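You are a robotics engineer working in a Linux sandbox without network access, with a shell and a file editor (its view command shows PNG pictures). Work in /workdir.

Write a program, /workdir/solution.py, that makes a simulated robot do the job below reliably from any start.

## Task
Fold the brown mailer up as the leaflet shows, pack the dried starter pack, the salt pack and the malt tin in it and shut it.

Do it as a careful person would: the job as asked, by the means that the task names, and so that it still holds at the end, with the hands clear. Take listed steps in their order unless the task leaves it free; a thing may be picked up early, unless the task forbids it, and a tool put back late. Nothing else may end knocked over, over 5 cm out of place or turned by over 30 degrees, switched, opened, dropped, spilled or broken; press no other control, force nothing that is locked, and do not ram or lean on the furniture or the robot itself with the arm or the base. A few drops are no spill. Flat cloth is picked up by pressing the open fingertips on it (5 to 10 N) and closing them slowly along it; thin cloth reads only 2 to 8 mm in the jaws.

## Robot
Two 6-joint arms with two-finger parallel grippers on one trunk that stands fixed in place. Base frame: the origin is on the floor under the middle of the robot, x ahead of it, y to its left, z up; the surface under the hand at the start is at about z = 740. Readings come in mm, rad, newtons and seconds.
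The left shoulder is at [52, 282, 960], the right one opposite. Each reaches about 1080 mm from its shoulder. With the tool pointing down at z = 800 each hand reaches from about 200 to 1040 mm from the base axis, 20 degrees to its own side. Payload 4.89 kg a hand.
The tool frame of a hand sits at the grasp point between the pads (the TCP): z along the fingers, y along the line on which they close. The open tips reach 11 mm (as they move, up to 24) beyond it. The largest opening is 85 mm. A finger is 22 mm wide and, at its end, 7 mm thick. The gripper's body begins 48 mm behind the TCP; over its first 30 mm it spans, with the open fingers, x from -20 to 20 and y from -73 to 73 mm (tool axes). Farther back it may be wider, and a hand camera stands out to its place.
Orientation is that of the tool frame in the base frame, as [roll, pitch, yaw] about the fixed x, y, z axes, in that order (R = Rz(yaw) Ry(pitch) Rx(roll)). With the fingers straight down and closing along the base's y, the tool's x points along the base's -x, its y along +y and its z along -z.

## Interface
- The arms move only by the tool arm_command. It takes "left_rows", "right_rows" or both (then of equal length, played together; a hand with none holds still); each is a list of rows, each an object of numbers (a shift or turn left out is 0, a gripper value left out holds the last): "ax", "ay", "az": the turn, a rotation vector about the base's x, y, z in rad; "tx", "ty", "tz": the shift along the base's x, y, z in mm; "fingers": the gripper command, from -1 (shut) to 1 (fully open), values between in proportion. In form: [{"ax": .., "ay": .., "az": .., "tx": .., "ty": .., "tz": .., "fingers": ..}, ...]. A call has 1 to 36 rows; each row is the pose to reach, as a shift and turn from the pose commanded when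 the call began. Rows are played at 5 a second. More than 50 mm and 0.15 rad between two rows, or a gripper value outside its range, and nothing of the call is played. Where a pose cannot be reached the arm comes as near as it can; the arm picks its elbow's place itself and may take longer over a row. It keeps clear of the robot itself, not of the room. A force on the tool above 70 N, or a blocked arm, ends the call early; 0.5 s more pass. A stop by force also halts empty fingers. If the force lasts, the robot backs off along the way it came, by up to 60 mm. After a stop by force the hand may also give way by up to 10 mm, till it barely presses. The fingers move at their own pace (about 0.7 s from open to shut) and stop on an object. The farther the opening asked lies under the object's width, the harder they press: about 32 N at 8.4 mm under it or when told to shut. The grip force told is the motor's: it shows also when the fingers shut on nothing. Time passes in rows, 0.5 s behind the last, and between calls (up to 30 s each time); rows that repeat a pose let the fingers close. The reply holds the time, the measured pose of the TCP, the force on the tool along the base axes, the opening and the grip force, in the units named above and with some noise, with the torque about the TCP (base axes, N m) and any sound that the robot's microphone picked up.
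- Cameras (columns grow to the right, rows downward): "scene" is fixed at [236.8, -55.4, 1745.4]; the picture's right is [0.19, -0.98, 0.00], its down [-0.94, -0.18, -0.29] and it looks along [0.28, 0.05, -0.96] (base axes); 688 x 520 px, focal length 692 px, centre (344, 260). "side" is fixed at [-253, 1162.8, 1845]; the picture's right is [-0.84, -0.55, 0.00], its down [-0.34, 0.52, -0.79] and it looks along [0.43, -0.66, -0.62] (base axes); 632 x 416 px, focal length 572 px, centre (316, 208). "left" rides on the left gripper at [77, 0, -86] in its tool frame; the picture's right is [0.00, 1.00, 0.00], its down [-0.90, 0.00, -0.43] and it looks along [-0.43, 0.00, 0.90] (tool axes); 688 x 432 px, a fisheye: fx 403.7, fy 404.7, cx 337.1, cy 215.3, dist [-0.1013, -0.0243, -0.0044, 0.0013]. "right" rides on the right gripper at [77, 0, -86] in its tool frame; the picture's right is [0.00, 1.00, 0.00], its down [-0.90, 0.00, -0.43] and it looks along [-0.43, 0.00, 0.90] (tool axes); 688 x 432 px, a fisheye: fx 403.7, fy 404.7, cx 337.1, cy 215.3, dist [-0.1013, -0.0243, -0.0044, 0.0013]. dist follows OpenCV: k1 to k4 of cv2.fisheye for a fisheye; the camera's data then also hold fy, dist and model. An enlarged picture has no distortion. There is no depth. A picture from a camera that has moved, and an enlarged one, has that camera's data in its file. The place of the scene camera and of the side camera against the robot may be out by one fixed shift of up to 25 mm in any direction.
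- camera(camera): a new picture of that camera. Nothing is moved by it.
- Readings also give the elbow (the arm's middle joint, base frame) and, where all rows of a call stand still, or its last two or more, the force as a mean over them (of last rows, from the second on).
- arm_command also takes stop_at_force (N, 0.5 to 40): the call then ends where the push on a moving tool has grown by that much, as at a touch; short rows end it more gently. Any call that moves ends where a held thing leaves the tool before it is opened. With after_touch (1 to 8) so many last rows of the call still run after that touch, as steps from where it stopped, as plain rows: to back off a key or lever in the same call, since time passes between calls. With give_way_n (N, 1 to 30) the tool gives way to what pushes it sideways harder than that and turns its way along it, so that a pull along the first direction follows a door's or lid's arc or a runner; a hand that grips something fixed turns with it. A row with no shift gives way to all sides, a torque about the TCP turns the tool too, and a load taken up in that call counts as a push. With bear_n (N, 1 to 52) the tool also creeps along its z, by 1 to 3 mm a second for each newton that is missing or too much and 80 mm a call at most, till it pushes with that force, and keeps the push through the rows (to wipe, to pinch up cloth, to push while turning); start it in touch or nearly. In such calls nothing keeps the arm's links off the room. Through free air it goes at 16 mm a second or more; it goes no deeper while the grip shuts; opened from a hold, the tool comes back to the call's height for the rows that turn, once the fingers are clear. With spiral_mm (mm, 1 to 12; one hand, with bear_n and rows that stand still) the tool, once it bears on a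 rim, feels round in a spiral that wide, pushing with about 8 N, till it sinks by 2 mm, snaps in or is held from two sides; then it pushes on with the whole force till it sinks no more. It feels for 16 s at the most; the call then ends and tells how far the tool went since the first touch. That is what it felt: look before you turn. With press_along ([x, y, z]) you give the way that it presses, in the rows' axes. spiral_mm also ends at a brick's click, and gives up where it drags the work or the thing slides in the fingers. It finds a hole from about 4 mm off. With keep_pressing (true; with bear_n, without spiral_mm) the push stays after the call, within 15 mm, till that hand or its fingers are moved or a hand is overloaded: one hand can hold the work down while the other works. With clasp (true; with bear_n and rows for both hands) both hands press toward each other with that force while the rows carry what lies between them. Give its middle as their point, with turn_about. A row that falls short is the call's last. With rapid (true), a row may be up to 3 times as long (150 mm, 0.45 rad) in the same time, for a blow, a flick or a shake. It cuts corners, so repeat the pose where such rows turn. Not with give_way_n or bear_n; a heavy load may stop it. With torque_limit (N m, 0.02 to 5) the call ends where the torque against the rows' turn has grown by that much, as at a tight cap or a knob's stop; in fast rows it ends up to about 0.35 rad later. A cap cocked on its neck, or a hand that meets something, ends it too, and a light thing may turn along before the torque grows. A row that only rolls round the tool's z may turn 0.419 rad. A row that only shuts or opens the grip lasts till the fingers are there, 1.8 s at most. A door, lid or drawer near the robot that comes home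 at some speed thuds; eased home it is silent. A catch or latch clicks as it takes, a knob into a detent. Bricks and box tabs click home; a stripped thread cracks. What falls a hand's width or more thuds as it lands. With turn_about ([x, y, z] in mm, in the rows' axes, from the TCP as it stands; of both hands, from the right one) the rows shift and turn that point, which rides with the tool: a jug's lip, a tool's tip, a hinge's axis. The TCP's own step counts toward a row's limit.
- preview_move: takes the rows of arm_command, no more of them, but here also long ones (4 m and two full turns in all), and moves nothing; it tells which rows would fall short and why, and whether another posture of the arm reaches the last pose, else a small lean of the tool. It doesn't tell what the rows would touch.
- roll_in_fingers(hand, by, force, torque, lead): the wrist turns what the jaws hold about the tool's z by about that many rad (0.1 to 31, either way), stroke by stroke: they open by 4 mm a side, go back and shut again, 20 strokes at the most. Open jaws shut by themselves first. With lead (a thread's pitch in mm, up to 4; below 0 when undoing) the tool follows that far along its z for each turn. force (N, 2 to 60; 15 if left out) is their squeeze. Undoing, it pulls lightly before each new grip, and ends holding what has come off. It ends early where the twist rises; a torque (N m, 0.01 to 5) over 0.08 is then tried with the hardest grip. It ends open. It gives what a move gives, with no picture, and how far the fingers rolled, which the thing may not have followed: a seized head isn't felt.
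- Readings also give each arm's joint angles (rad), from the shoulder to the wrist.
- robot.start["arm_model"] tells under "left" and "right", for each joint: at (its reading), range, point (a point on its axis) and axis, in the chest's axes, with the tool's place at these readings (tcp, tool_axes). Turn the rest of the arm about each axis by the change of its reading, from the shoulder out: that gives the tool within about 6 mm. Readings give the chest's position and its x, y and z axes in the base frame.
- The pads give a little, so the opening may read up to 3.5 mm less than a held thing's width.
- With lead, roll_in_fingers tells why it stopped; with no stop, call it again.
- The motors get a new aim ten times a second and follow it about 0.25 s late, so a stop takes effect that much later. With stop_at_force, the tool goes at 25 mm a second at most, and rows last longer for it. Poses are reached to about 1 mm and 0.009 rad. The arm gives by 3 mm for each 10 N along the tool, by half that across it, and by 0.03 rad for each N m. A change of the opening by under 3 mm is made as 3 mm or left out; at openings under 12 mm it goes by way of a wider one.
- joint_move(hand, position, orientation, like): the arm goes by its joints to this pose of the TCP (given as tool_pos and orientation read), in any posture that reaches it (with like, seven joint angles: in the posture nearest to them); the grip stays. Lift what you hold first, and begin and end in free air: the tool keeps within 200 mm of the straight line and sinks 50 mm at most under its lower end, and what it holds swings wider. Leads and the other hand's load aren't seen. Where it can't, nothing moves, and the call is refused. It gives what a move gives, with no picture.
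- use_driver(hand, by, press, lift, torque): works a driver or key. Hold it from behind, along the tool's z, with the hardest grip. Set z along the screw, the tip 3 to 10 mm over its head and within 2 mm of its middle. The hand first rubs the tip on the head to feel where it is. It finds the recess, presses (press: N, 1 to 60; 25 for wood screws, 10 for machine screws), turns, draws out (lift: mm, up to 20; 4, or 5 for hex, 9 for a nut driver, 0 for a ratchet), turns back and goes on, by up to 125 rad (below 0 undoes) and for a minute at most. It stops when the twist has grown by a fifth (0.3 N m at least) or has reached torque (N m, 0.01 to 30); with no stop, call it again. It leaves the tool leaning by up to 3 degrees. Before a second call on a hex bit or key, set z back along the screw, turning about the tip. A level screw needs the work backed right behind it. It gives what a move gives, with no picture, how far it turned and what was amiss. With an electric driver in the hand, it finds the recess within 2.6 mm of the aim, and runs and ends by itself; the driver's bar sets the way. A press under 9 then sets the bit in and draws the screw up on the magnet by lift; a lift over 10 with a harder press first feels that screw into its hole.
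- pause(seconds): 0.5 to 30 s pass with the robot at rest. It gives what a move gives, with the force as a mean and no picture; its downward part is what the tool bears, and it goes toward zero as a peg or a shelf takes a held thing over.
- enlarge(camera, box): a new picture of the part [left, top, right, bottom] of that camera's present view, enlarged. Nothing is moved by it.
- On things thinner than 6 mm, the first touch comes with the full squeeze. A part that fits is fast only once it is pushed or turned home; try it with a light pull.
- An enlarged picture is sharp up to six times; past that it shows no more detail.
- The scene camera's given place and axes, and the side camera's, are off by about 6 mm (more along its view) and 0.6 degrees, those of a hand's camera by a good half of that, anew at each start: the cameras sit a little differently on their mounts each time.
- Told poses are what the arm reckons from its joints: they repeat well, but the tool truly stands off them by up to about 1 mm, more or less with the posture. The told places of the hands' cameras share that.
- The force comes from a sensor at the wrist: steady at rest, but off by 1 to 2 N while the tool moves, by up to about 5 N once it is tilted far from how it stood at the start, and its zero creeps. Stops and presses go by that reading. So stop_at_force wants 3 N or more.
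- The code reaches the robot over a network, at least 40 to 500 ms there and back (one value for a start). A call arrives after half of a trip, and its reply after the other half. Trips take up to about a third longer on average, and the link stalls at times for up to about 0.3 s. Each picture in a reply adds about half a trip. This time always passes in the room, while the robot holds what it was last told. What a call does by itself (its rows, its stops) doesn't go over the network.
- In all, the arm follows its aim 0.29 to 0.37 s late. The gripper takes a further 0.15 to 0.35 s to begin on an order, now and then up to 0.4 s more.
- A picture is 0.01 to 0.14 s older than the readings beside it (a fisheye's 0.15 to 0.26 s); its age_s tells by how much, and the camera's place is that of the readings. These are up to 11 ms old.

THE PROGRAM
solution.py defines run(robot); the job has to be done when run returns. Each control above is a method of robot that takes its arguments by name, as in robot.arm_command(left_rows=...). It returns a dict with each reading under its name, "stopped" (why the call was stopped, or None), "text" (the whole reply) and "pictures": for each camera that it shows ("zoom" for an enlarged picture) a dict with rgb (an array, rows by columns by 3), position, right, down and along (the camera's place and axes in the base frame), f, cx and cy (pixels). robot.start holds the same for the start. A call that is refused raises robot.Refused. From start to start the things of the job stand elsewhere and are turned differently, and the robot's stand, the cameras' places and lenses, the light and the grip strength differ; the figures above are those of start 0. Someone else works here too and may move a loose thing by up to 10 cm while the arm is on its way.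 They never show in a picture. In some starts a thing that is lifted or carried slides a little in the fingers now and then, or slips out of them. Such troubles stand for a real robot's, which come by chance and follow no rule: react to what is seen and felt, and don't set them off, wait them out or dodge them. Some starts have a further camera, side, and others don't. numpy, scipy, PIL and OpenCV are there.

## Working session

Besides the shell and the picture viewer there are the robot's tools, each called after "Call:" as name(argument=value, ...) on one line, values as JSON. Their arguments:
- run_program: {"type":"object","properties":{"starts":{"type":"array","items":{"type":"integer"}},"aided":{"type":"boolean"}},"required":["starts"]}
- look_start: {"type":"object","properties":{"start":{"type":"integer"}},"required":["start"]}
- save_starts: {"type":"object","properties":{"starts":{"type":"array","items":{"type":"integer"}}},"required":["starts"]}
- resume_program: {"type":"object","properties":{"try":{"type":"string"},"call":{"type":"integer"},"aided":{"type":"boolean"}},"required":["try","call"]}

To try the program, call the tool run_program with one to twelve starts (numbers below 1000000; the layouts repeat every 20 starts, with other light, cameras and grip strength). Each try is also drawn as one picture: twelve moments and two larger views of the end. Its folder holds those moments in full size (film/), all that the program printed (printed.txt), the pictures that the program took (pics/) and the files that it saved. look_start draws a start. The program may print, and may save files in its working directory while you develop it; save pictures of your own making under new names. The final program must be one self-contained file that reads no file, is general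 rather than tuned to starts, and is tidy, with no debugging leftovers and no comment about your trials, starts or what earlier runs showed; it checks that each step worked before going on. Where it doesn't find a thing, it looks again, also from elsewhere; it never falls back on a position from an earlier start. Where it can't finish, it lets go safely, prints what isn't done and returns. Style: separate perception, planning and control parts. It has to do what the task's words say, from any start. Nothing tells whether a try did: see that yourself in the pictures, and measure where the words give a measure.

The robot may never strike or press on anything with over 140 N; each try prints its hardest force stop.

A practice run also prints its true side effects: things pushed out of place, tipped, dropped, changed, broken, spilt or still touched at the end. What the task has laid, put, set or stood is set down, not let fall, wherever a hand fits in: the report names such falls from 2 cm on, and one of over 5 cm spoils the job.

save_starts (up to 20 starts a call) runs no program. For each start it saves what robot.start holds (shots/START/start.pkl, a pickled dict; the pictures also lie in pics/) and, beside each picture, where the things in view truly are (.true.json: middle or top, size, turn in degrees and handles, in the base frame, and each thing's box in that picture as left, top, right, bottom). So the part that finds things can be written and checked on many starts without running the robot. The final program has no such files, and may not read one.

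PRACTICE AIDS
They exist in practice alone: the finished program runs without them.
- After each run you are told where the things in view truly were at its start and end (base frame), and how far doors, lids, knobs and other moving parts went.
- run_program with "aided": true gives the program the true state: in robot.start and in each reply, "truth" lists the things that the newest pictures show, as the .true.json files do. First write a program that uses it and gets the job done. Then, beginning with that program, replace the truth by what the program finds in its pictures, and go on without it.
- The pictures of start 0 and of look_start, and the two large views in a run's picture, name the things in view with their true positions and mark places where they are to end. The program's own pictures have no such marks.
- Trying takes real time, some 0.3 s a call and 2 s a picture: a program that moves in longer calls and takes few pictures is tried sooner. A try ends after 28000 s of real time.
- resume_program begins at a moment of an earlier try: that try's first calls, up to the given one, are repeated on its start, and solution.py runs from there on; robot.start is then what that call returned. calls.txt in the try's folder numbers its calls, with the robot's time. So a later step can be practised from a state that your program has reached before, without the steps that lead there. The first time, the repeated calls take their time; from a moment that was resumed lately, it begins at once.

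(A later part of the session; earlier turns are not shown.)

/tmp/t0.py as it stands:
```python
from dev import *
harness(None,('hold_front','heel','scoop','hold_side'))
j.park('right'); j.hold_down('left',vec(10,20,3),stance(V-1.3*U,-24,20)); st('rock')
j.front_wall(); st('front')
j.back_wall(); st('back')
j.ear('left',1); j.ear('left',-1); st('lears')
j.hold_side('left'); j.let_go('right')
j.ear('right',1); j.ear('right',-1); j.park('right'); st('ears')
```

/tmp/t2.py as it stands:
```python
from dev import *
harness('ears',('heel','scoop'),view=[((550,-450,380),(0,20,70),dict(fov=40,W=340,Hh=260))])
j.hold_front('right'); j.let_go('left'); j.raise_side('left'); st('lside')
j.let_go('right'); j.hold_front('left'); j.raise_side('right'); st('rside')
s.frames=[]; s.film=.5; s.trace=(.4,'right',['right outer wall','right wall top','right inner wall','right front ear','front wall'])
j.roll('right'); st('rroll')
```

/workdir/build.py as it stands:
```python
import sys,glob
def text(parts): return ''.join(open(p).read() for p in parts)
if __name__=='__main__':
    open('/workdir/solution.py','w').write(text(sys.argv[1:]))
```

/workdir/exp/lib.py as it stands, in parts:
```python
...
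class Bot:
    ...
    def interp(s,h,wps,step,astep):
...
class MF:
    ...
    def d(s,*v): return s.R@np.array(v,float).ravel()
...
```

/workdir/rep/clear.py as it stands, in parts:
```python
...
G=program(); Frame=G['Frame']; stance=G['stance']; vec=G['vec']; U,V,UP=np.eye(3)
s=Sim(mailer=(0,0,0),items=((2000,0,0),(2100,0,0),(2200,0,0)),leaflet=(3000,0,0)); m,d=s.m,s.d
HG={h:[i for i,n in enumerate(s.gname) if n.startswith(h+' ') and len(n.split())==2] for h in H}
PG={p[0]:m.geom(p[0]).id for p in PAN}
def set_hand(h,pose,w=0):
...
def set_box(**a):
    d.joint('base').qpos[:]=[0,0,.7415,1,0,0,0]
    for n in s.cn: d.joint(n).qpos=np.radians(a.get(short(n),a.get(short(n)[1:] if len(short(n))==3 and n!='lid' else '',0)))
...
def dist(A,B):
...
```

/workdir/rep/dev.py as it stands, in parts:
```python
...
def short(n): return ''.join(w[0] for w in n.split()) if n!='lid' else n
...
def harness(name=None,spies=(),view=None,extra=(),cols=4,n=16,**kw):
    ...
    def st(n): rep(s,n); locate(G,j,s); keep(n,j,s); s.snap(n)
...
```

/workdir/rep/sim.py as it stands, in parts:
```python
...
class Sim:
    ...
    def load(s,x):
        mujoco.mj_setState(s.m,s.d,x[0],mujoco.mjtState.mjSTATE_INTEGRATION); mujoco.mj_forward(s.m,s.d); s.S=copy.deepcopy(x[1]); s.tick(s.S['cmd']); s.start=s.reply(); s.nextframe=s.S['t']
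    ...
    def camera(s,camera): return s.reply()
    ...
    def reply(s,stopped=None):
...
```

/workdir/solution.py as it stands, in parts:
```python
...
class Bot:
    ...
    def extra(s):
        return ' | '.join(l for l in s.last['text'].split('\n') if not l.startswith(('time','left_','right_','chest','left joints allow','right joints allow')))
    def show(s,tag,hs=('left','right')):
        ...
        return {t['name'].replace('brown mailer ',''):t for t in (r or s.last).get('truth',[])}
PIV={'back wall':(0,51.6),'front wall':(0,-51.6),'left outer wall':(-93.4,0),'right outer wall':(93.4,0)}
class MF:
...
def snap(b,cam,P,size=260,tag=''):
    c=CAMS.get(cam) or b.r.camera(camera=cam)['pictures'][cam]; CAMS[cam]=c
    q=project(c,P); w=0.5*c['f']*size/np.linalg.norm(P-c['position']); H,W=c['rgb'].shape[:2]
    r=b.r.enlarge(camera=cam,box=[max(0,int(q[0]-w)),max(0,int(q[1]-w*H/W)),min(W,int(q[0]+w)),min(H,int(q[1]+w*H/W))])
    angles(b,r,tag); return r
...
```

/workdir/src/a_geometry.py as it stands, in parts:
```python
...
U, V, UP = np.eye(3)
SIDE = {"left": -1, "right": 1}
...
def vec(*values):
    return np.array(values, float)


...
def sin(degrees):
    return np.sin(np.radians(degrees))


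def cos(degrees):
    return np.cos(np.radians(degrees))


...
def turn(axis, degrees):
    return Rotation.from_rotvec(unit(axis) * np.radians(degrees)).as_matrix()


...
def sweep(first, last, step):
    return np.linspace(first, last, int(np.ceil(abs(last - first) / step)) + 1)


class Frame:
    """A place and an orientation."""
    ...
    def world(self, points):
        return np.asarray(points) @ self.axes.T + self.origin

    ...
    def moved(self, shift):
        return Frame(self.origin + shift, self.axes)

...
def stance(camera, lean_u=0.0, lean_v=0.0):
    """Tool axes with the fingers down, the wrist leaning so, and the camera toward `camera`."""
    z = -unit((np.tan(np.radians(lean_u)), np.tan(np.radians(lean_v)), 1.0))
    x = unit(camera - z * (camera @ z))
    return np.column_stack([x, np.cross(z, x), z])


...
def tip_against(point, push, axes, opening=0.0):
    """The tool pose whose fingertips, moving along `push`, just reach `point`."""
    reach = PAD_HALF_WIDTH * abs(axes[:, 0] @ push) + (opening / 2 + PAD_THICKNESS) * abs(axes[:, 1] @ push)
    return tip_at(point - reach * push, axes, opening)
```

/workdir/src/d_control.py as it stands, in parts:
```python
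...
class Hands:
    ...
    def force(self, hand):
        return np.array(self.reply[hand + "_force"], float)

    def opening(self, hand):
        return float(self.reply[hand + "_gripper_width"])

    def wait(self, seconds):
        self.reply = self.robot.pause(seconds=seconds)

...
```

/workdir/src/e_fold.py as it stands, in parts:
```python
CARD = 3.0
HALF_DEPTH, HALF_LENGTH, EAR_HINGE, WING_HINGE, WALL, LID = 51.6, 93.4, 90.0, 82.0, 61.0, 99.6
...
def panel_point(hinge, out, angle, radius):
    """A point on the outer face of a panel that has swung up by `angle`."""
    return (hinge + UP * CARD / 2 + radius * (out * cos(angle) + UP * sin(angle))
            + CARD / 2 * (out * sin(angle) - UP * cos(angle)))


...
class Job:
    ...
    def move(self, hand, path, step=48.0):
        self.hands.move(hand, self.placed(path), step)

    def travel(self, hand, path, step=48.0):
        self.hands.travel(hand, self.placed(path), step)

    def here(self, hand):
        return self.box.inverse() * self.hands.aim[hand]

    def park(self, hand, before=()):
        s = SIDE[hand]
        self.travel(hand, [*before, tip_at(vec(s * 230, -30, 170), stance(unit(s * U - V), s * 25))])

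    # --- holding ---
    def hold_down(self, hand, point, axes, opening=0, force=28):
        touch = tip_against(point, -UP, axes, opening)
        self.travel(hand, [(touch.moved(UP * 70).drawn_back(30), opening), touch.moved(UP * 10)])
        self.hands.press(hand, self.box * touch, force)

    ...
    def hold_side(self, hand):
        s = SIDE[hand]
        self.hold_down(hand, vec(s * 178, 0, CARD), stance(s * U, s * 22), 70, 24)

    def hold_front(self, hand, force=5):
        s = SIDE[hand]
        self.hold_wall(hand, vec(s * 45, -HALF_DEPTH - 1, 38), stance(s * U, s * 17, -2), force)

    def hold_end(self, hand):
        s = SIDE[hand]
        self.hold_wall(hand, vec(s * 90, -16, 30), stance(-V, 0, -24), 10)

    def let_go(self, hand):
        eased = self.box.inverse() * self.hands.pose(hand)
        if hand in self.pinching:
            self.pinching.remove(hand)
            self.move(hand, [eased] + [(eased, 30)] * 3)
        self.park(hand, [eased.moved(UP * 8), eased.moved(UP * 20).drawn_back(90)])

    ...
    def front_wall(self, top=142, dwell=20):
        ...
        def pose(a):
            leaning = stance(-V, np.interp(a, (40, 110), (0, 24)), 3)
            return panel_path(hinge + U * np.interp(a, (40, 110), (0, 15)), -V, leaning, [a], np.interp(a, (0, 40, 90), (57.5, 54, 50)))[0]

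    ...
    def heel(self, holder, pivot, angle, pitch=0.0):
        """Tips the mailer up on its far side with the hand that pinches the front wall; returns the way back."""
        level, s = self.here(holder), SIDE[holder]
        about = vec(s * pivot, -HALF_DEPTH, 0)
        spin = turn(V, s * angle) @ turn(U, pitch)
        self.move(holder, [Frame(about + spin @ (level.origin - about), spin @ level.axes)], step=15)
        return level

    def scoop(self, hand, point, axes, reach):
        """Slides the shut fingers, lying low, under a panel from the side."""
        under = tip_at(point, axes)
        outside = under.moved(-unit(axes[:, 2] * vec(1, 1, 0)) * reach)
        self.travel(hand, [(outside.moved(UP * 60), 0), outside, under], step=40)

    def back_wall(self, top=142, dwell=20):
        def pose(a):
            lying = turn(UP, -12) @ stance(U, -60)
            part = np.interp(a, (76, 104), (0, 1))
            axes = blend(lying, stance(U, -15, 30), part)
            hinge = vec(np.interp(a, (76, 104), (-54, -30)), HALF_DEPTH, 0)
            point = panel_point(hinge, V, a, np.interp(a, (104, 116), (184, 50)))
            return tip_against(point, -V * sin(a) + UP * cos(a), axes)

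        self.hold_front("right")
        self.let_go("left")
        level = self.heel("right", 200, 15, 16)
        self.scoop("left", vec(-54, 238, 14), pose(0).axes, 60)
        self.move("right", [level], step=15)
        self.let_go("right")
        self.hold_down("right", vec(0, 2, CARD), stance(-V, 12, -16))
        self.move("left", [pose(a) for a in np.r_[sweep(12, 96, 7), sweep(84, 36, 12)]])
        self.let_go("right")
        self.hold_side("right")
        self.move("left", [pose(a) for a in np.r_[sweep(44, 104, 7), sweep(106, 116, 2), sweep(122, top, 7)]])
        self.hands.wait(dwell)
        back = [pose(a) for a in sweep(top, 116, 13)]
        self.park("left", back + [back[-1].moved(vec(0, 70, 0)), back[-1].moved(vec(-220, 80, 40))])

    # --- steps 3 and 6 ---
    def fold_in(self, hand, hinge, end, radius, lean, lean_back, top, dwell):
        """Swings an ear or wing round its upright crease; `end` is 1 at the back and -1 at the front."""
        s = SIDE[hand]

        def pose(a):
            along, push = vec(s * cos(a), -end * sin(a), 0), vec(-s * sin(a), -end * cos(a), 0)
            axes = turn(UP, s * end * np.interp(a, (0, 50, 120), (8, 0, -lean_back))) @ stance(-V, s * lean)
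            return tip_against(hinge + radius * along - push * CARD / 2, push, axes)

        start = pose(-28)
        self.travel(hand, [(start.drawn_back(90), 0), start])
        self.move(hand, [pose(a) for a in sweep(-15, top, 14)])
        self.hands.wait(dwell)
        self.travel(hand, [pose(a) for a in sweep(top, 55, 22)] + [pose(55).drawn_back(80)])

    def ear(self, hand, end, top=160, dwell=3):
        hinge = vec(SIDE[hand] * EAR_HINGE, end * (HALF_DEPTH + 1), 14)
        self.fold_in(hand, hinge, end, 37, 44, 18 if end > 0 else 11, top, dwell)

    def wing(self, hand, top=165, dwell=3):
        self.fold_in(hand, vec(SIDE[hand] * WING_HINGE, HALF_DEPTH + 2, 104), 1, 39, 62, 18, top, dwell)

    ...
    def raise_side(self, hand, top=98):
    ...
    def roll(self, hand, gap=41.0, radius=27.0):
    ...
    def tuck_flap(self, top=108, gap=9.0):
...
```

```bash
cd /workdir; python3 - <<'E'
p='src/e_fold.py'; t=open(p).read()
a=t.index('    def back_wall'); b=t.index('    # --- steps 3 and 6')
t=t[:a]+'''    def back_wall(self, top=145, dwell=20):
        hinge, axes = vec(-54, HALF_DEPTH, 0), turn(UP, -12) @ stance(U, -60)
        pose = lambda a: tip_against(panel_point(hinge, V, a, 184), -V * sin(a) + UP * cos(a), axes)
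        self.hold_front("right")
        self.let_go("left")
        level = self.heel("right", 200, 15, 16)
        self.scoop("left", vec(-54, 238, 13), axes, 60)
        self.move("right", [level], step=15)
        self.let_go("right")
        self.hold_down("right", vec(0, 2, CARD), stance(-V, 12, -16))
        self.move("left", [pose(a) for a in np.r_[sweep(12, 96, 7), sweep(84, 36, 12)]])
        self.let_go("right")
        self.hold_side("right")
        self.move("left", [pose(a) for a in sweep(44, top, 8)])
        self.hands.wait(dwell)
        back = [pose(a) for a in sweep(top, 60, 13)]
        self.park("left", back + [back[-1].moved(vec(-130, 0, 20))])

'''+t[b:]
t=t.replace("(0, 40, 90), (57.5, 54, 50)","(0, 66, 100), (57.5, 57, 50)")
t=t.replace('''    def fold_in(self, hand, hinge, end, radius, lean, lean_back, top, dwell):''','''    def fold_in(self, hand, hinge, end, radius, lean, lean_back, top, dwell, slack=0.0):''')
t=t.replace('''            return tip_against(hinge + radius * along - push * CARD / 2, push, axes)
''','''            return wall * tip_against(hinge + radius * along - push * CARD / 2, push, axes)
''').replace('''        s = SIDE[hand]

        def pose(a):
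            along, push''','''        s, foot, spin = SIDE[hand], vec(0, end * HALF_DEPTH, CARD / 2), turn(U, -end * slack)
        wall = Frame(foot - spin @ foot, spin)

        def pose(a):
            along, push''')
t=t.replace("end * (HALF_DEPTH + 1), 14)","end * HALF_DEPTH, 14)").replace("18 if end > 0 else 11, top, dwell)","18 if end > 0 else 11, top, dwell, 12 if end > 0 else 4)")
open(p,'w').write(t)
E
./r /tmp/t0.py | grep -v '^  ' | cut -c1-250; ./r /tmp/t2.py | cut -c1-250 | awk 'NR<=6 || (NR>14 && NR%2==0)'
```

```text
rock t=8 [440.  280.  741.5] -90.0 0.0 {} F [-0.4 -0.1 27.2] [-0.  0.  0.] max 27 
front t=42 [442.  278.4 741.5] -88.1 0.0 {'fw': 81} F [ 0.4  0.1 27.2] [-0. -0.  0.] max 63 
back t=106 [444.4 276.  741.5] -88.6 0.0 {'fw': 80, 'bw': 75, 'lid': 6} F [ 0. -0.  0.] [-0.  -0.  22.9] max 23 
lears t=127 [447.6 274.9 741.5] -89.6 0.0 {'fw': 81, 'bw': 74, 'lid': 6, 'lbe': 84, 'lfe': 90, 'llw': 50} F [ 0. -0.  0.] [-0.  -0.  22.9] max 23 {('left drv', 'left lid wing'): 109.5, ('left cpl', 'left lid wing'): 109.7}
ears t=158 [450.6 276.1 741.5] -88.7 0.0 {'fw': 81, 'bw': 73, 'lid': 6, 'lbe': 84, 'lfe': 90, 'llw': 50, 'rbe': 84, 'rfe': 89, 'rlw': 50} F [ 0.   0.  22.8] [ 0. -0.  0.] max 23 {('right drv', 'right lid wing'): 138.2, ('right cpl', 'right lid wing')
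  heel t=167 [450.9 273.1 764.8] -88.6 11.2 {'fw': 84, 'bw': 73, 'lid': 6, 'lbe': 84, 'lfe': 90, 'llw': 50, 'rbe': 84, 'rfe': 89, 'rlw': 50, 'row': 7, 'rwt': 3, 'riw': 2} F [0. 0. 0.] [-0.   0.4  0.3] max 23 
  scoop t=172 [451.2 271.4 761.4] -88.9 8.9 {'fw': 83, 'bw': 73, 'lid': 6, 'lbe': 84, 'lfe': 90, 'llw': 50, 'rbe': 84, 'rfe': 89, 'rlw': 50, 'row': 5, 'rwt': 2, 'riw': 2} F [ 0. -0.  0.] [ 0.   0.2 -0. ] max 1 
lside t=181 [450.9 276.  741.5] -88.6 0.0 {'fw': 88, 'bw': 73, 'lid': 6, 'lbe': 84, 'lfe': 90, 'llw': 53, 'low': 46, 'rbe': 84, 'rfe': 89, 'rlw': 50} F [ 0. -0.  0.] [-0.2  0.1  0.6] max 7 
  heel t=192 [451.1 278.3 762.3] -88.6 11.9 {'fw': 81, 'bw': 72, 'lid': 6, 'lbe': 84, 'lfe': 89, 'llw': 53, 'low': 46, 'rbe': 84, 'rfe': 89, 'rlw': 50} F [ 0.   0.1 -0.1] [ 0. -0.  0.] max 5 
  scoop t=197 [451.1 278.7 761.3] -88.6 11.2 {'fw': 81, 'bw': 72, 'lid': 6, 'lbe': 84, 'lfe': 89, 'llw': 53, 'low': 46, 'rbe': 84, 'rfe': 89, 'rlw': 50} F [ 0.  -0.2 -0.1] [-0.  0.  0.] max 0 
rside t=206 [451.2 276.2 741.5] -88.6 0.0 {'fw': 88, 'bw': 73, 'lid': 6, 'lbe': 84, 'lfe': 90, 'llw': 53, 'low': 46, 'rbe': 84, 'rfe': 89, 'rlw': 54, 'row': 46} F [-0.   0.1  1.3] [0. 0. 0.] max 7 
   209.8 [50, 0, 0, 89, 88] F [0.2 0.  0.1] tilt 0.0
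   210.6 [61, 2, 1, 89, 88] F [ 0.3  0.  -0.1] tilt 0.0
   211.4 [72, 3, 2, 89, 88] F [ 0.4  0.  -0.3] tilt 0.1
   212.2 [84, 3, 2, 89, 88] F [ 1.6  0.1 -0.2] tilt 0.3
   213.0 [91, 9, 6, 94, 88] F [5.3 0.2 5.3] tilt 0.0
   213.8 [91, 44, 8, 93, 88] F [ 2.8 -0.1  1.5] tilt 0.0
   214.6 [91, 67, 20, 97, 88] F [4.4 0.1 3.8] tilt 0.0
   215.4 [91, 65, 54, 93, 88] F [1.6 0.  5.7] tilt 0.0
   216.2 [90, 63, 68, 90, 88] F [ 0.2 -0.   4.3] tilt 0.0
   217.0 [88, 62, 94, 89, 88] F [-1.2  0.   3.6] tilt 0.0
   217.8 [88, 60, 100, 89, 88] F [-1.8 -0.1  2.3] tilt 0.0
   218.6 [90, 56, 124, 89, 88] F [ 1.4  0.2 -2.3] tilt 0.5
rroll t=219 [451.1 276.6 742.4] -88.6 0.4 {'fw': 88, 'bw': 63, 'lid': 5, 'lbe': 84, 'lfe': 90, 'llw': 53, 'low': 46, 'rbe': 90, 'rfe': 89, 'rlw': 68, 'row': 90, 'rwt': 56, 'riw': 124} F [-0.   0.4  1.3] [ 0.1 -0.4 -1.9] max 8 
```

```bash
cd /workdir; cat > /tmp/k3.py <<'E'
from clear import *
globals().update({k:G[k] for k in('tip_at','tip_against','turn','sweep','sin','cos','HALF_DEPTH','CARD')})
def pose(s,end,a,radius,z,lean,lb,slack,az0):
    foot,spin=vec(0,end*HALF_DEPTH,1.5),turn(U,-end*slack); wall=Frame(foot-spin@foot,spin); hinge=vec(s*90,end*HALF_DEPTH,z)
    along, push = vec(s * cos(a), -end * sin(a), 0), vec(-s * sin(a), -end * cos(a), 0)
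    axes = turn(UP, s * end * np.interp(a, (0, 50, 120), (az0, 0, -lb))) @ stance(-V, s * lean)
    return wall*tip_against(hinge + radius * along - push * CARD / 2, push, axes)
body=[g for g in HG['right'] if 'pad' not in s.gname[g]]
for end,lb,slack,key in((1,18,12,'rbe'),(-1,11,4,'rfe')):
  for z,lean,az0 in((14,44,8),(16,52,8),(20,56,8),(24,60,8),(24,60,14)):
    out=[]
    for a in(-28,0,30,60,90,120,160):
        r=[];e=[]
        for bw in(72,84):
            set_box(**{'fw':84,'bw':bw,'lid':5,'rbe':86 if end<0 else 0,key:max(a,0)})
            set_hand('right',pose(1,end,a,37,z,lean,lb,slack,az0))
            en='right back ear' if end>0 else 'right front ear'
            r.append(dist(HG['right'],[PG[k] for k in PG if k!=en])); e.append(dist(body,[PG[en]]))
        r=min(r); out.append('%d:%.0f %s/%s e%.0f'%(a,r[0],r[1][6:9],short(r[2]) if r[2] else '',min(e)[0]))
    print(end,z,lean,az0,' | '.join(out))
E
./r /tmp/k3.py
```

```text
1 14 44 8 -28:11 drv/rlw e8 | 0:5 pad/row e-2 | 30:5 pad/row e-2 | 60:0 drv/rlw e-0 | 90:8 drv/rlw e1 | 120:9 pal/rlw e-1 | 160:-2 pal/rlw e-2
1 16 52 8 -28:12 drv/rlw e10 | 0:6 fol/row e-1 | 30:6 fol/row e-1 | 60:10 fol/row e0 | 90:11 drv/rlw e2 | 120:13 fol/b e0 | 160:3 drv/rlw e-1
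1 20 56 8 -28:17 cpl/rlw e11 | 0:9 fol/row e-1 | 30:9 fol/row e-1 | 60:13 fol/row e1 | 90:12 drv/rlw e3 | 120:16 fol/b e0 | 160:5 drv/rlw e-1
1 24 60 8 -28:20 pad/row e11 | 0:11 fol/row e-2 | 30:11 drv/riw e-1 | 60:15 drv/riw e2 | 90:13 drv/rlw e3 | 120:18 drv/rlw e1 | 160:7 drv/rlw e-1
1 24 60 14 -28:21 pad/row e13 | 0:11 fol/row e-1 | 30:11 drv/riw e-1 | 60:15 drv/riw e2 | 90:13 drv/rlw e3 | 120:18 drv/rlw e1 | 160:7 drv/rlw e-1
-1 14 44 8 -28:18 pad/row e10 | 0:6 pad/row e-1 | 30:6 pad/row e-1 | 60:8 pad/row e-0 | 90:8 pad/row e0 | 120:6 spr/rbe e1 | 160:8 pad/b e1
-1 16 52 8 -28:18 pad/row e10 | 0:7 fol/row e-1 | 30:7 fol/row e0 | 60:8 fol/row e1 | 90:9 fol/row e2 | 120:6 fol/rbe e3 | 160:8 fol/b e2
-1 20 56 8 -28:18 pad/row e12 | 0:10 fol/row e-1 | 30:10 fol/row e0 | 60:11 fol/row e1 | 90:10 pad/rbe e2 | 120:6 fol/rbe e3 | 160:10 spr/rbe e2
-1 24 60 8 -28:18 pad/row e15 | 0:12 fol/row e-1 | 30:12 drv/riw e0 | 60:12 cpl/riw e2 | 90:11 fol/rbe e3 | 120:7 fol/rbe e4 | 160:10 spr/rbe e3
-1 24 60 14 -28:18 pad/row e15 | 0:13 fol/row e-1 | 30:11 drv/riw e1 | 60:12 cpl/riw e2 | 90:11 fol/rbe e3 | 120:7 fol/rbe e4 | 160:10 spr/rbe e3
```

```bash
cd /workdir; sed -i 's/for end,lb,slack,key in.*/for end,lb,slack,key in((1,18,12,"rbe"),(1,24,8,"rbe")):/; s/((14,44,8),(16,52,8),(20,56,8),(24,60,8),(24,60,14))/((14,44,8),(20,56,8),(24,60,8))/; s/for a in(-28,0,30,60,90,120,160)/for a in(-28,-20,-10,45,75,140,160)/' /tmp/k3.py; ./r /tmp/k3.py
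```

```text
1 14 44 8 -28:11 drv/rlw e8 | -20:7 drv/rlw e6 | -10:6 cpl/rlw e1 | 45:6 cpl/rlw e-1 | 75:3 drv/rlw e0 | 140:5 pal/rlw e-1 | 160:-2 pal/rlw e-2
1 20 56 8 -28:17 cpl/rlw e11 | -20:16 pad/row e8 | -10:10 pad/row e2 | 45:11 fol/row e-0 | 75:10 cpl/rlw e2 | 140:12 drv/rlw e-1 | 160:5 drv/rlw e-1
1 24 60 8 -28:20 pad/row e11 | -20:16 pad/row e8 | -10:12 fol/row e2 | 45:12 drv/riw e-0 | 75:12 cpl/rlw e2 | 140:14 drv/rlw e-1 | 160:7 drv/rlw e-1
1 14 44 8 -28:2 drv/rlw e7 | -20:3 drv/rlw e3 | -10:5 drv/rlw e-1 | 45:6 cpl/rlw e-1 | 75:10 pad/row e0 | 140:10 pad/b e-0 | 160:3 box/rlw e-1
1 20 56 8 -28:15 cpl/rlw e8 | -20:15 pad/row e4 | -10:10 fol/row e-1 | 45:11 fol/row e-1 | 75:13 fol/row e2 | 140:14 fol/b e1 | 160:10 pad/bw e0
1 24 60 8 -28:19 cpl/rlw e8 | -20:15 pad/row e4 | -10:12 fol/row e-1 | 45:12 drv/riw e-0 | 75:16 cpl/riw e3 | 140:17 fol/b e2 | 160:10 pad/bw e1
```

```bash
cd /workdir; python3 - <<'E'
p='src/e_fold.py'; t=open(p).read()
t=t.replace("end * HALF_DEPTH, 14)","end * HALF_DEPTH, 22)").replace("37, 44, 18 if end > 0 else 11, top, dwell, 12 if end > 0 else 4)","37, 58, 24 if end > 0 else 12, top, dwell, 8 if end > 0 else 4)")
open(p,'w').write(t)
E
cat > /tmp/t2.py <<'E'
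from dev import *
harness('ears',(),view=[((550,-450,380),(0,20,70),dict(fov=36,W=340,Hh=260))])
j.hold_front('right'); j.let_go('left'); j.raise_side('left'); st('lside')
j.let_go('right'); j.hold_front('left'); j.raise_side('right'); st('rside')
j.roll('right'); st('rroll')
j.let_go('left'); j.roll('left'); st('lroll'); print(s.d.eq_active)
j.let_go('left'); st('walls')
j.tuck_flap(); j.park('left'); st('flap')
j.wing('left'); j.park('left'); st('lwing')
j.let_go('right'); j.hold_end('left'); j.wing('right'); j.park('right'); st('wings')
E
./r /tmp/t0.py | grep -v '^  ' | cut -c1-250|tail -2; ./r /tmp/t2.py | cut -c1-350
```

```text
lears t=127 [445.4 275.6 741.5] -88.9 0.0 {'fw': 81, 'bw': 75, 'lid': 6, 'lbe': 85, 'lfe': 85} F [ 0. -0.  0.] [ 0.  -0.1 22.9] max 23 
ears t=159 [445.2 276.1 741.5] -88.9 0.0 {'fw': 81, 'bw': 76, 'lid': 6, 'lbe': 85, 'lfe': 85, 'rbe': 85, 'rfe': 84} F [-0.   0.  22.8] [ 0. -0.  0.] max 23 
lside t=182 [445.5 275.9 741.5] -88.9 0.0 {'fw': 88, 'bw': 76, 'lid': 6, 'lbe': 85, 'lfe': 85, 'low': 46, 'rbe': 85, 'rfe': 84} F [ 0. -0.  0.] [ 0.  -0.   0.7] max 23 
rside t=207 [445.9 276.1 741.5] -88.8 0.0 {'fw': 88, 'bw': 76, 'lid': 6, 'lbe': 85, 'lfe': 85, 'low': 46, 'rbe': 85, 'rfe': 85, 'row': 46} F [0.  0.1 1.4] [0. 0. 0.] max 5 
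rroll t=220 [445.6 276.4 742.5] -88.9 0.5 {'fw': 89, 'bw': 82, 'lid': 6, 'lbe': 85, 'lfe': 85, 'low': 46, 'rbe': 90, 'rfe': 89, 'row': 90, 'rwt': 59, 'riw': 121} F [-0.4  1.   1. ] [ 0.4 -1.  -1.5] max 6 
lroll t=237 [445.2 276.5 744.2] -88.9 0.5 {'fw': 86, 'bw': 86, 'lid': 6, 'lbe': 89, 'lfe': 89, 'low': 89, 'lwt': 83, 'liw': 97, 'rbe': 90, 'rfe': 90, 'row': 90, 'rwt': 54, 'riw': 126} F [ 0.1  1.8 -1.7] [-0.1 -1.8  1.1] max 5 
[ True  True  True False]
walls t=241 [445.3 276.5 744.3] -88.8 0.2 {'fw': 86, 'bw': 86, 'lid': 6, 'lbe': 89, 'lfe': 89, 'low': 89, 'lwt': 86, 'liw': 93, 'rbe': 90, 'rfe': 90, 'row': 90, 'rwt': 55, 'riw': 124} F [-0.  0.  0.] [-0.  -0.  -0.5] max 2 
flap t=259 [451.5 279.  752.4] -88.4 11.0 {'fw': 84, 'bw': 86, 'lid': 5, 'tf': 54, 'lbe': 89, 'lfe': 90, 'low': 89, 'lwt': 83, 'liw': 97, 'rbe': 107, 'rfe': 90, 'row': 89, 'rwt': 29, 'riw': 152} F [ 0. -0.  0.] [-0.  -0.3  0.4] max 16 {('right box', 'tuck flap'): 249.1, ('right wrist', 'tuck flap'): 249.3, ('right palm', 'tuck flap'): 249.6, ('left
lwing t=273 [469.3 279.  754.8] -88.6 0.8 {'fw': 85, 'bw': 86, 'lid': 5, 'tf': 54, 'lbe': 89, 'lfe': 89, 'llw': 21, 'low': 89, 'lwt': 85, 'liw': 94, 'rbe': 110, 'rfe': 90, 'row': 90, 'rwt': 30, 'riw': 151} F [0. 0. 0.] [ 0.1 -0.1 -0.4] max 37 {('right spr', 'front wall'): 265.5}
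wings t=298 [404.6 130.7 944.1] -43.7 23.0 {'fw': 85, 'bw': 86, 'lid': 6, 'tf': 54, 'lbe': 89, 'lfe': 90, 'llw': 21, 'low': 89, 'lwt': 85, 'liw': 95, 'rbe': 108, 'rfe': 90, 'row': 90, 'rwt': 29, 'riw': 152} F [0. 0. 0.] [-0.1  0.1 -0.6] max 1 {('right spr', 'front wall'): 273.0, ('right spr', 'right outer wall'): 273.2, ('right spr', 'right front e
```

View /workdir/view/a.png

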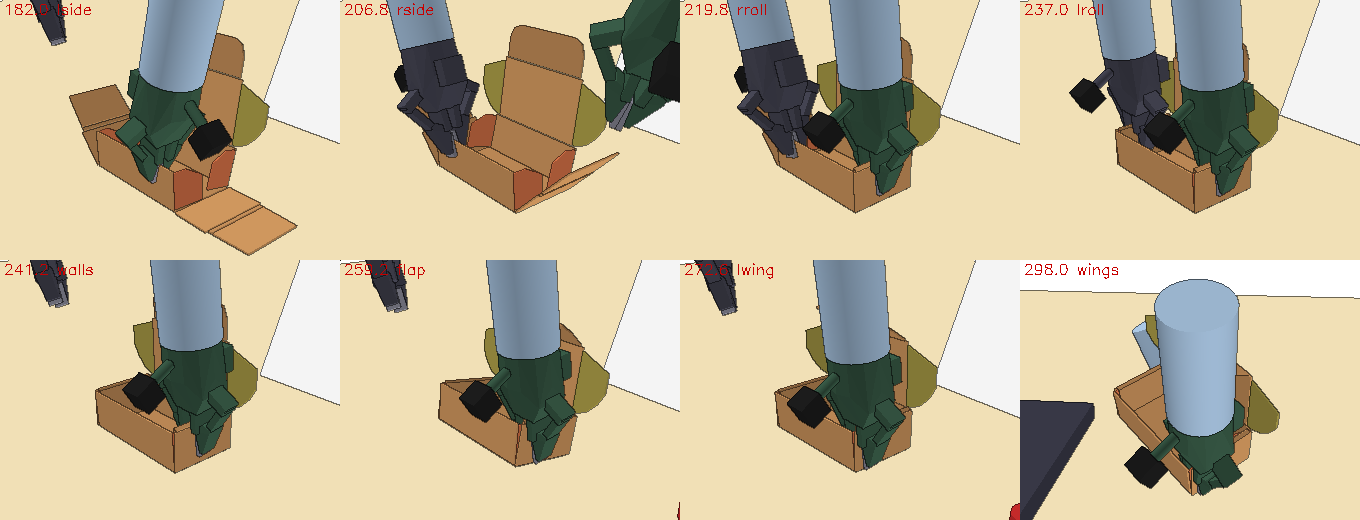

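```bash
cd /workdir
cat > /tmp/lay.py <<'E'
import json,glob,numpy as np
for n in range(20):
    T={}
    for f in glob.glob(f'/workdir/shots/{n}/pics/*.true.json'):
        for t in json.load(open(f))['things']:
            k=t['name']
            if k=='leaflet': k='leaf%d'%(t['centre'][1]>-250)
            T[k]=t
    g=lambda k:('%4d %4d %4d'%(*T[k]['centre'][:2],T[k]['yaw']) if k in T else ' '*14)
    oth=[(t['centre'][1],t['centre'][0],k) for k,t in T.items() if 'centre' in t and not k.startswith(('brown','leaf','dried','salt','malt'))]
    print('%2d'%n,'|'.join(g(k) for k in('brown mailer','dried starter pack','salt pack','malt tin','leaf1')),[(k[:6],int(x),int(y)) for y,x,k in sorted(oth)[-2:]])
E
python3 /tmp/lay.py; cat geo.py | head -40
```

```text
 0  428  206 -155| 306 -229   21| 437 -137  -87| 525 -181  129| 753  144  -88 [('lid di', 490, -310), ('jar se', 395, -300)]
 1  558   76   34| 604 -110  169| 504 -219  -39| 591 -244  177|               [('lid di', 590, -410), ('jar se', 495, -400)]
 2  294  229  -82| 270 -150   84| 517   30  -13| 402  -20  114| 766  174  -91 [('lid di', 490, -260), ('jar se', 395, -250)]
 3  460  281    1| 476  -79   37| 432   39 -177| 509 -169   22| 854  206  -87 [('lid di', 590, -260), ('jar se', 495, -250)]
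 4  382  115  -25| 330 -101    0| 487  -98   31| 594 -118 -118| 797  129  -93 [('lid di', 540, -310), ('jar se', 445, -300)]
 5  415  243  -15| 334  -53   18| 523  -31   23| 300   48  123|               [('lid di', 540, -210)]
 6  461  383  -62| 340   76  114| 504  -16  157| 607  -55 -163|               [('lid di', 590, -210), ('jar se', 495, -200)]
 7  346  205  -56| 537 -163    2| 309 -123  -22| 446 -111  141| 737   30  -96 [('lid di', 490, -310), ('jar se', 395, -300)]
 8  497  162  115| 432 -210  -78| 678 -174 -174| 585 -120   95| 907   69  -94 [('lid di', 640, -310), ('jar se', 545, -300)]
 9  447  167   -5| 365  -16 -142| 590  -28  178| 457 -138 -106| 797  151  -84 [('lid di', 540, -310), ('jar se', 445, -300)]
10  363  209  -85| 502 -206   98| 321 -210  114| 298 -125   75| 724   26  -97 [('lid di', 490, -360)]
11  442  252  -27| 569 -131 -146| 349  -48  -32| 484  -43 -100|               [('lid di', 590, -260), ('jar se', 495, -250)]
12  439  241 -108| 321 -150 -120| 378  -28  -34| 488  -95  145| 803  163  -94 [('lid di', 540, -260), ('jar se', 445, -250)]
13  427  122   11| 274  -76 -179| 440 -134   10| 503  -47  -96|               [('lid di', 490, -260), ('jar se', 395, -250)]
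14  492   61 -103| 350 -181   -8| 361 -266   61| 685 -149   -5| 858   91  -90 [('lid di', 590, -360), ('jar se', 495, -350)]
15  438  126 -105| 510 -119  171| 635 -127   94| 382 -257  127|               [('lid di', 590, -360), ('jar se', 495, -350)]
16  468  216   32| 516 -213  -66| 412    3 -110| 625   36  170| 804   62  -90 [('lid di', 540, -310), ('jar se', 445, -300)]
17  352  225  -91| 280  -66 -133| 403  -46  -62| 516  -57    0| 756  227  -91 [('lid di', 490, -210)]
18  449  197  132| 245 -171  161| 328  -99 -178| 502  -42   90| 744  222  -88 [('lid di', 490, -260), ('jar se', 395, -250)]
19  297  175  -90| 323 -164    4| 487 -151  -68| 515   -9  152| 743   99  -96 [('lid di', 490, -260), ('jar se', 395, -250)]
import json,glob,numpy as np,collections
acc=collections.defaultdict(list)
for i in range(20):
    seen={}
    for f in glob.glob(f'shots/{i}/pics/*.true.json'):
        for t in json.load(open(f))['things']: seen[t['name']]=t
    m=seen['brown mailer']; c=np.array(m['centre']); a=np.radians(m['yaw'])
    R=np.array([[np.cos(a),-np.sin(a),0],[np.sin(a),np.cos(a),0],[0,0,1]])
    for n,t in seen.items():
        if 'pivot' in t:
            h=t.get('handles',[[np.nan]*3])[0]
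            acc[n].append(np.r_[(np.array(t['centre'])-c)@R,(np.array(t['pivot'])-c)@R,np.array(t['axis'])@R,(np.array(h)-c)@R,t['shut_open']])
np.set_printoptions(precision=1,suppress=True,linewidth=200)
for n in sorted(acc): print(n.ljust(32),len(acc[n]),np.mean(acc[n],0))
```

```bash
cd /workdir; cat > src/x_aid.py <<'E'

import pickle
np.set_printoptions(precision=1, suppress=True, linewidth=200)
SIG=[[200.8, -23.0, 1722.5], [250.2, -35.0, 1740.8], [257.0, -59.6, 1753.7], [321.4, 8.9, 1766.3], [184.8, -73.1, 1723.4], [258.1, 132.9, 1752.9], [110.0, -84.0, 2073.3], [320.3, -72.7, 1764.0], [304.6, -65.2, 1762.5], [293.5, -227.6, 1725.4], [331.0, 107.1, 1768.6], [418.1, -55.3, 1774.5]]
def variant(robot): return int(np.argmin(np.linalg.norm(np.array(SIG)-robot.start['pictures']['scene']['position'],axis=1)))
def short(n): return ''.join(w[0] for w in n.split()) if n!='lid' else n
PIV={'back wall':(0,51.6),'front wall':(0,-51.6),'left outer wall':(-93.4,0),'right outer wall':(93.4,0)}
class Aid:
    def __init__(s,robot,job):
        s.r,s.j=robot,job; s.log=[]; s.npic=0; s.ang={}
    def truth(s,r=None): return {t['name'].replace('brown mailer ',''):t for t in (r or s.j.hands.reply).get('truth',[])}
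    def shot(s,cam,tag='',box=None):
        r=s.r.enlarge(camera=cam,box=box) if box else s.r.camera(camera=cam)
        s.j.hands.reply=r; s.log.append(dict(tag=tag,cam=cam,reply={k:v for k,v in r.items() if k!='pictures'},pic=list(r['pictures'].values())[0]))
        pickle.dump(s.log[-1],open('shot_%03d.pkl'%len(s.log),'wb')); s.log[-1]=None
        return r
    def zoom(s,cam,tag='',size=420,z=70):
        c=s.cams.get(cam) if hasattr(s,'cams') else None
        if c is None: s.cams=getattr(s,'cams',{}); c=s.cams[cam]=s.r.start['pictures'].get(cam) or s.r.camera(camera=cam)['pictures'][cam]
        d=s.j.box.world(vec(0,20,z))-c['position']; q=np.array([d@c['right'],d@c['down']])*c['f']/(d@c['along'])+[c['cx'],c['cy']]
        w=.5*c['f']*size/np.linalg.norm(d); H,W=c['rgb'].shape[:2]
        return s.shot(cam,tag,[max(0,int(q[0]-w)),max(0,int(q[1]-w*H/W)),min(W,int(q[0]+w)),min(H,int(q[1]+w*H/W))])
    def fit(s):
        T=s.truth(); A=[];B=[]
        for k,p in PIV.items():
            if k in T: A.append(p); B.append(T[k]['pivot'][:2])
        if 'brown mailer' in T:
            m=T['brown mailer']; A.append((0,0)); B.append(m['centre'][:2])
            for e in(-1,1): A.append((e*60,0)); B.append(np.array(m['centre'][:2])+e*60*vec(cos(m['yaw']),sin(m['yaw'])))
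        if len(A)<2: return None
        A=np.array(A,float);B=np.array(B,float); a,b=(A-A.mean(0))@[1,1j],(B-B.mean(0))@[1,1j]; z=np.sum(b*a.conj()); z/=abs(z); c=B.mean(0)@[1,1j]-z*(A.mean(0)@[1,1j])
        return Frame.level(c.real,c.imag,740,np.degrees(np.angle(z)))
    def locate(s): s.j.box=s.fit() or s.j.box
    def rep(s,tag):
        T=s.truth(); f=s.fit(); h=s.j.hands; now={short(k):round(v['now']) for k,v in T.items() if 'now' in v}
        ch={k:v for k,v in now.items() if abs(v-s.ang.get(k,0))>=2}; s.ang.update(ch); m=T.get('brown mailer',{})
        R=s.j.box.axes if s.j.box else np.eye(3)
        print(tag,'t%.0f'%h.reply['time'],'%.0f %.0f %.1f'%(*f.origin[:2],f.yaw) if f else '?','z%s tilt%s'%(m['centre'][2],m['tilt']) if m and (m['tilt'] or m['centre'][2]>742) else '',' '.join('%s=%d'%x for x in ch.items()),
              *['%s%s w%.1f'%(k[0].upper(),h.force(k)@R,h.opening(k)) for k in SIDE if np.linalg.norm(h.force(k))>2 or k in s.j.pinching],flush=True)
    def step(s,tag,cam='side'):
        if cam: s.zoom(cam if cam in s.r.start['pictures'] else 'scene',tag)
        s.rep(tag); s.locate()
    def spy(s,*names):
        for name in names:
            def g(*a,f=getattr(s.j,name),name=name,**k):
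                r=f(*a,**k); s.rep('  '+name); return r
            setattr(s.j,name,g)
    def listen(s):
        f=s.r.arm_command; h=s.j.hands
        class R:
            def __getattr__(_,n): return getattr(s.r,n)
            def arm_command(_,**k):
                r=f(**k); x=' | '.join(l for l in r['text'].split('\n') if l.strip() and not l.startswith(('time','left_','right_','chest','left joints allow','right joints allow')))
                if x: print('    > t%.1f'%r['time'],x[:260],flush=True)
                return r
            def pause(_,**k):
                r=s.r.pause(**k); h.reply=r; s.rep('  wait'); return r
        h.robot=R()
E
cat > exp/e4.py <<'E'
def run(robot):
    v=variant(robot); j=Job(robot); a=Aid(robot,j); a.listen(); a.shot('scene'); a.locate(); a.rep('start')
    ft,fd,bt,bd,et,ed=[(142,20,145,20,160,3),(134,29,145,29,150,12),(142,4,145,4,166,3),(138,12,140,12,156,6)][v%4]
    a.spy('hold_front','heel','scoop','hold_side','bite')
    j.hands.travel('right',[Frame(vec(450,-200,1000),stance(vec(-1,0,0)))])
    j.hold_down('left',vec(0,0,3),stance(-V),76,[14,8,20,14][v%4]); a.rep('press')
    grip=j.here('left'); goal=Frame.level(425,280,740,-90)
    j.hands.move('left',[goal*grip],step=20); a.rep('dragged'); j.box=goal
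    j.travel('left',[grip.moved(UP*60)]); a.step('placed')
    j.park('right'); j.hold_down('left',vec(10,20,3),stance(V-1.3*U,-24,20))
    j.front_wall(ft,fd); a.step('front')
    j.back_wall(bt,bd); a.step('back')
    j.ear('left',1,et,ed); a.rep('ear'); j.ear('left',-1,et,ed); j.park('left'); a.step('lears')
    j.hold_side('left'); j.let_go('right')
    j.ear('right',1,et,ed); a.rep('ear'); j.ear('right',-1,et,ed); j.park('right'); a.step('ears')
    j.hold_front('right'); j.let_go('left'); j.raise_side('left'); a.step('lside')
    j.let_go('right'); j.hold_front('left'); j.raise_side('right'); a.step('rside')
    j.roll('right'); a.step('rroll')
    j.let_go('left'); j.roll('left'); a.step('lroll')
    j.let_go('left'); j.let_go('right'); a.step('walls'); a.zoom('scene','walls',300)
E
python3 build.py src/a_geometry.py src/d_control.py src/e_fold.py src/x_aid.py exp/e4.py; python3 -c "import ast;ast.parse(open('/workdir/solution.py').read())"
```

```text
(no output)
```

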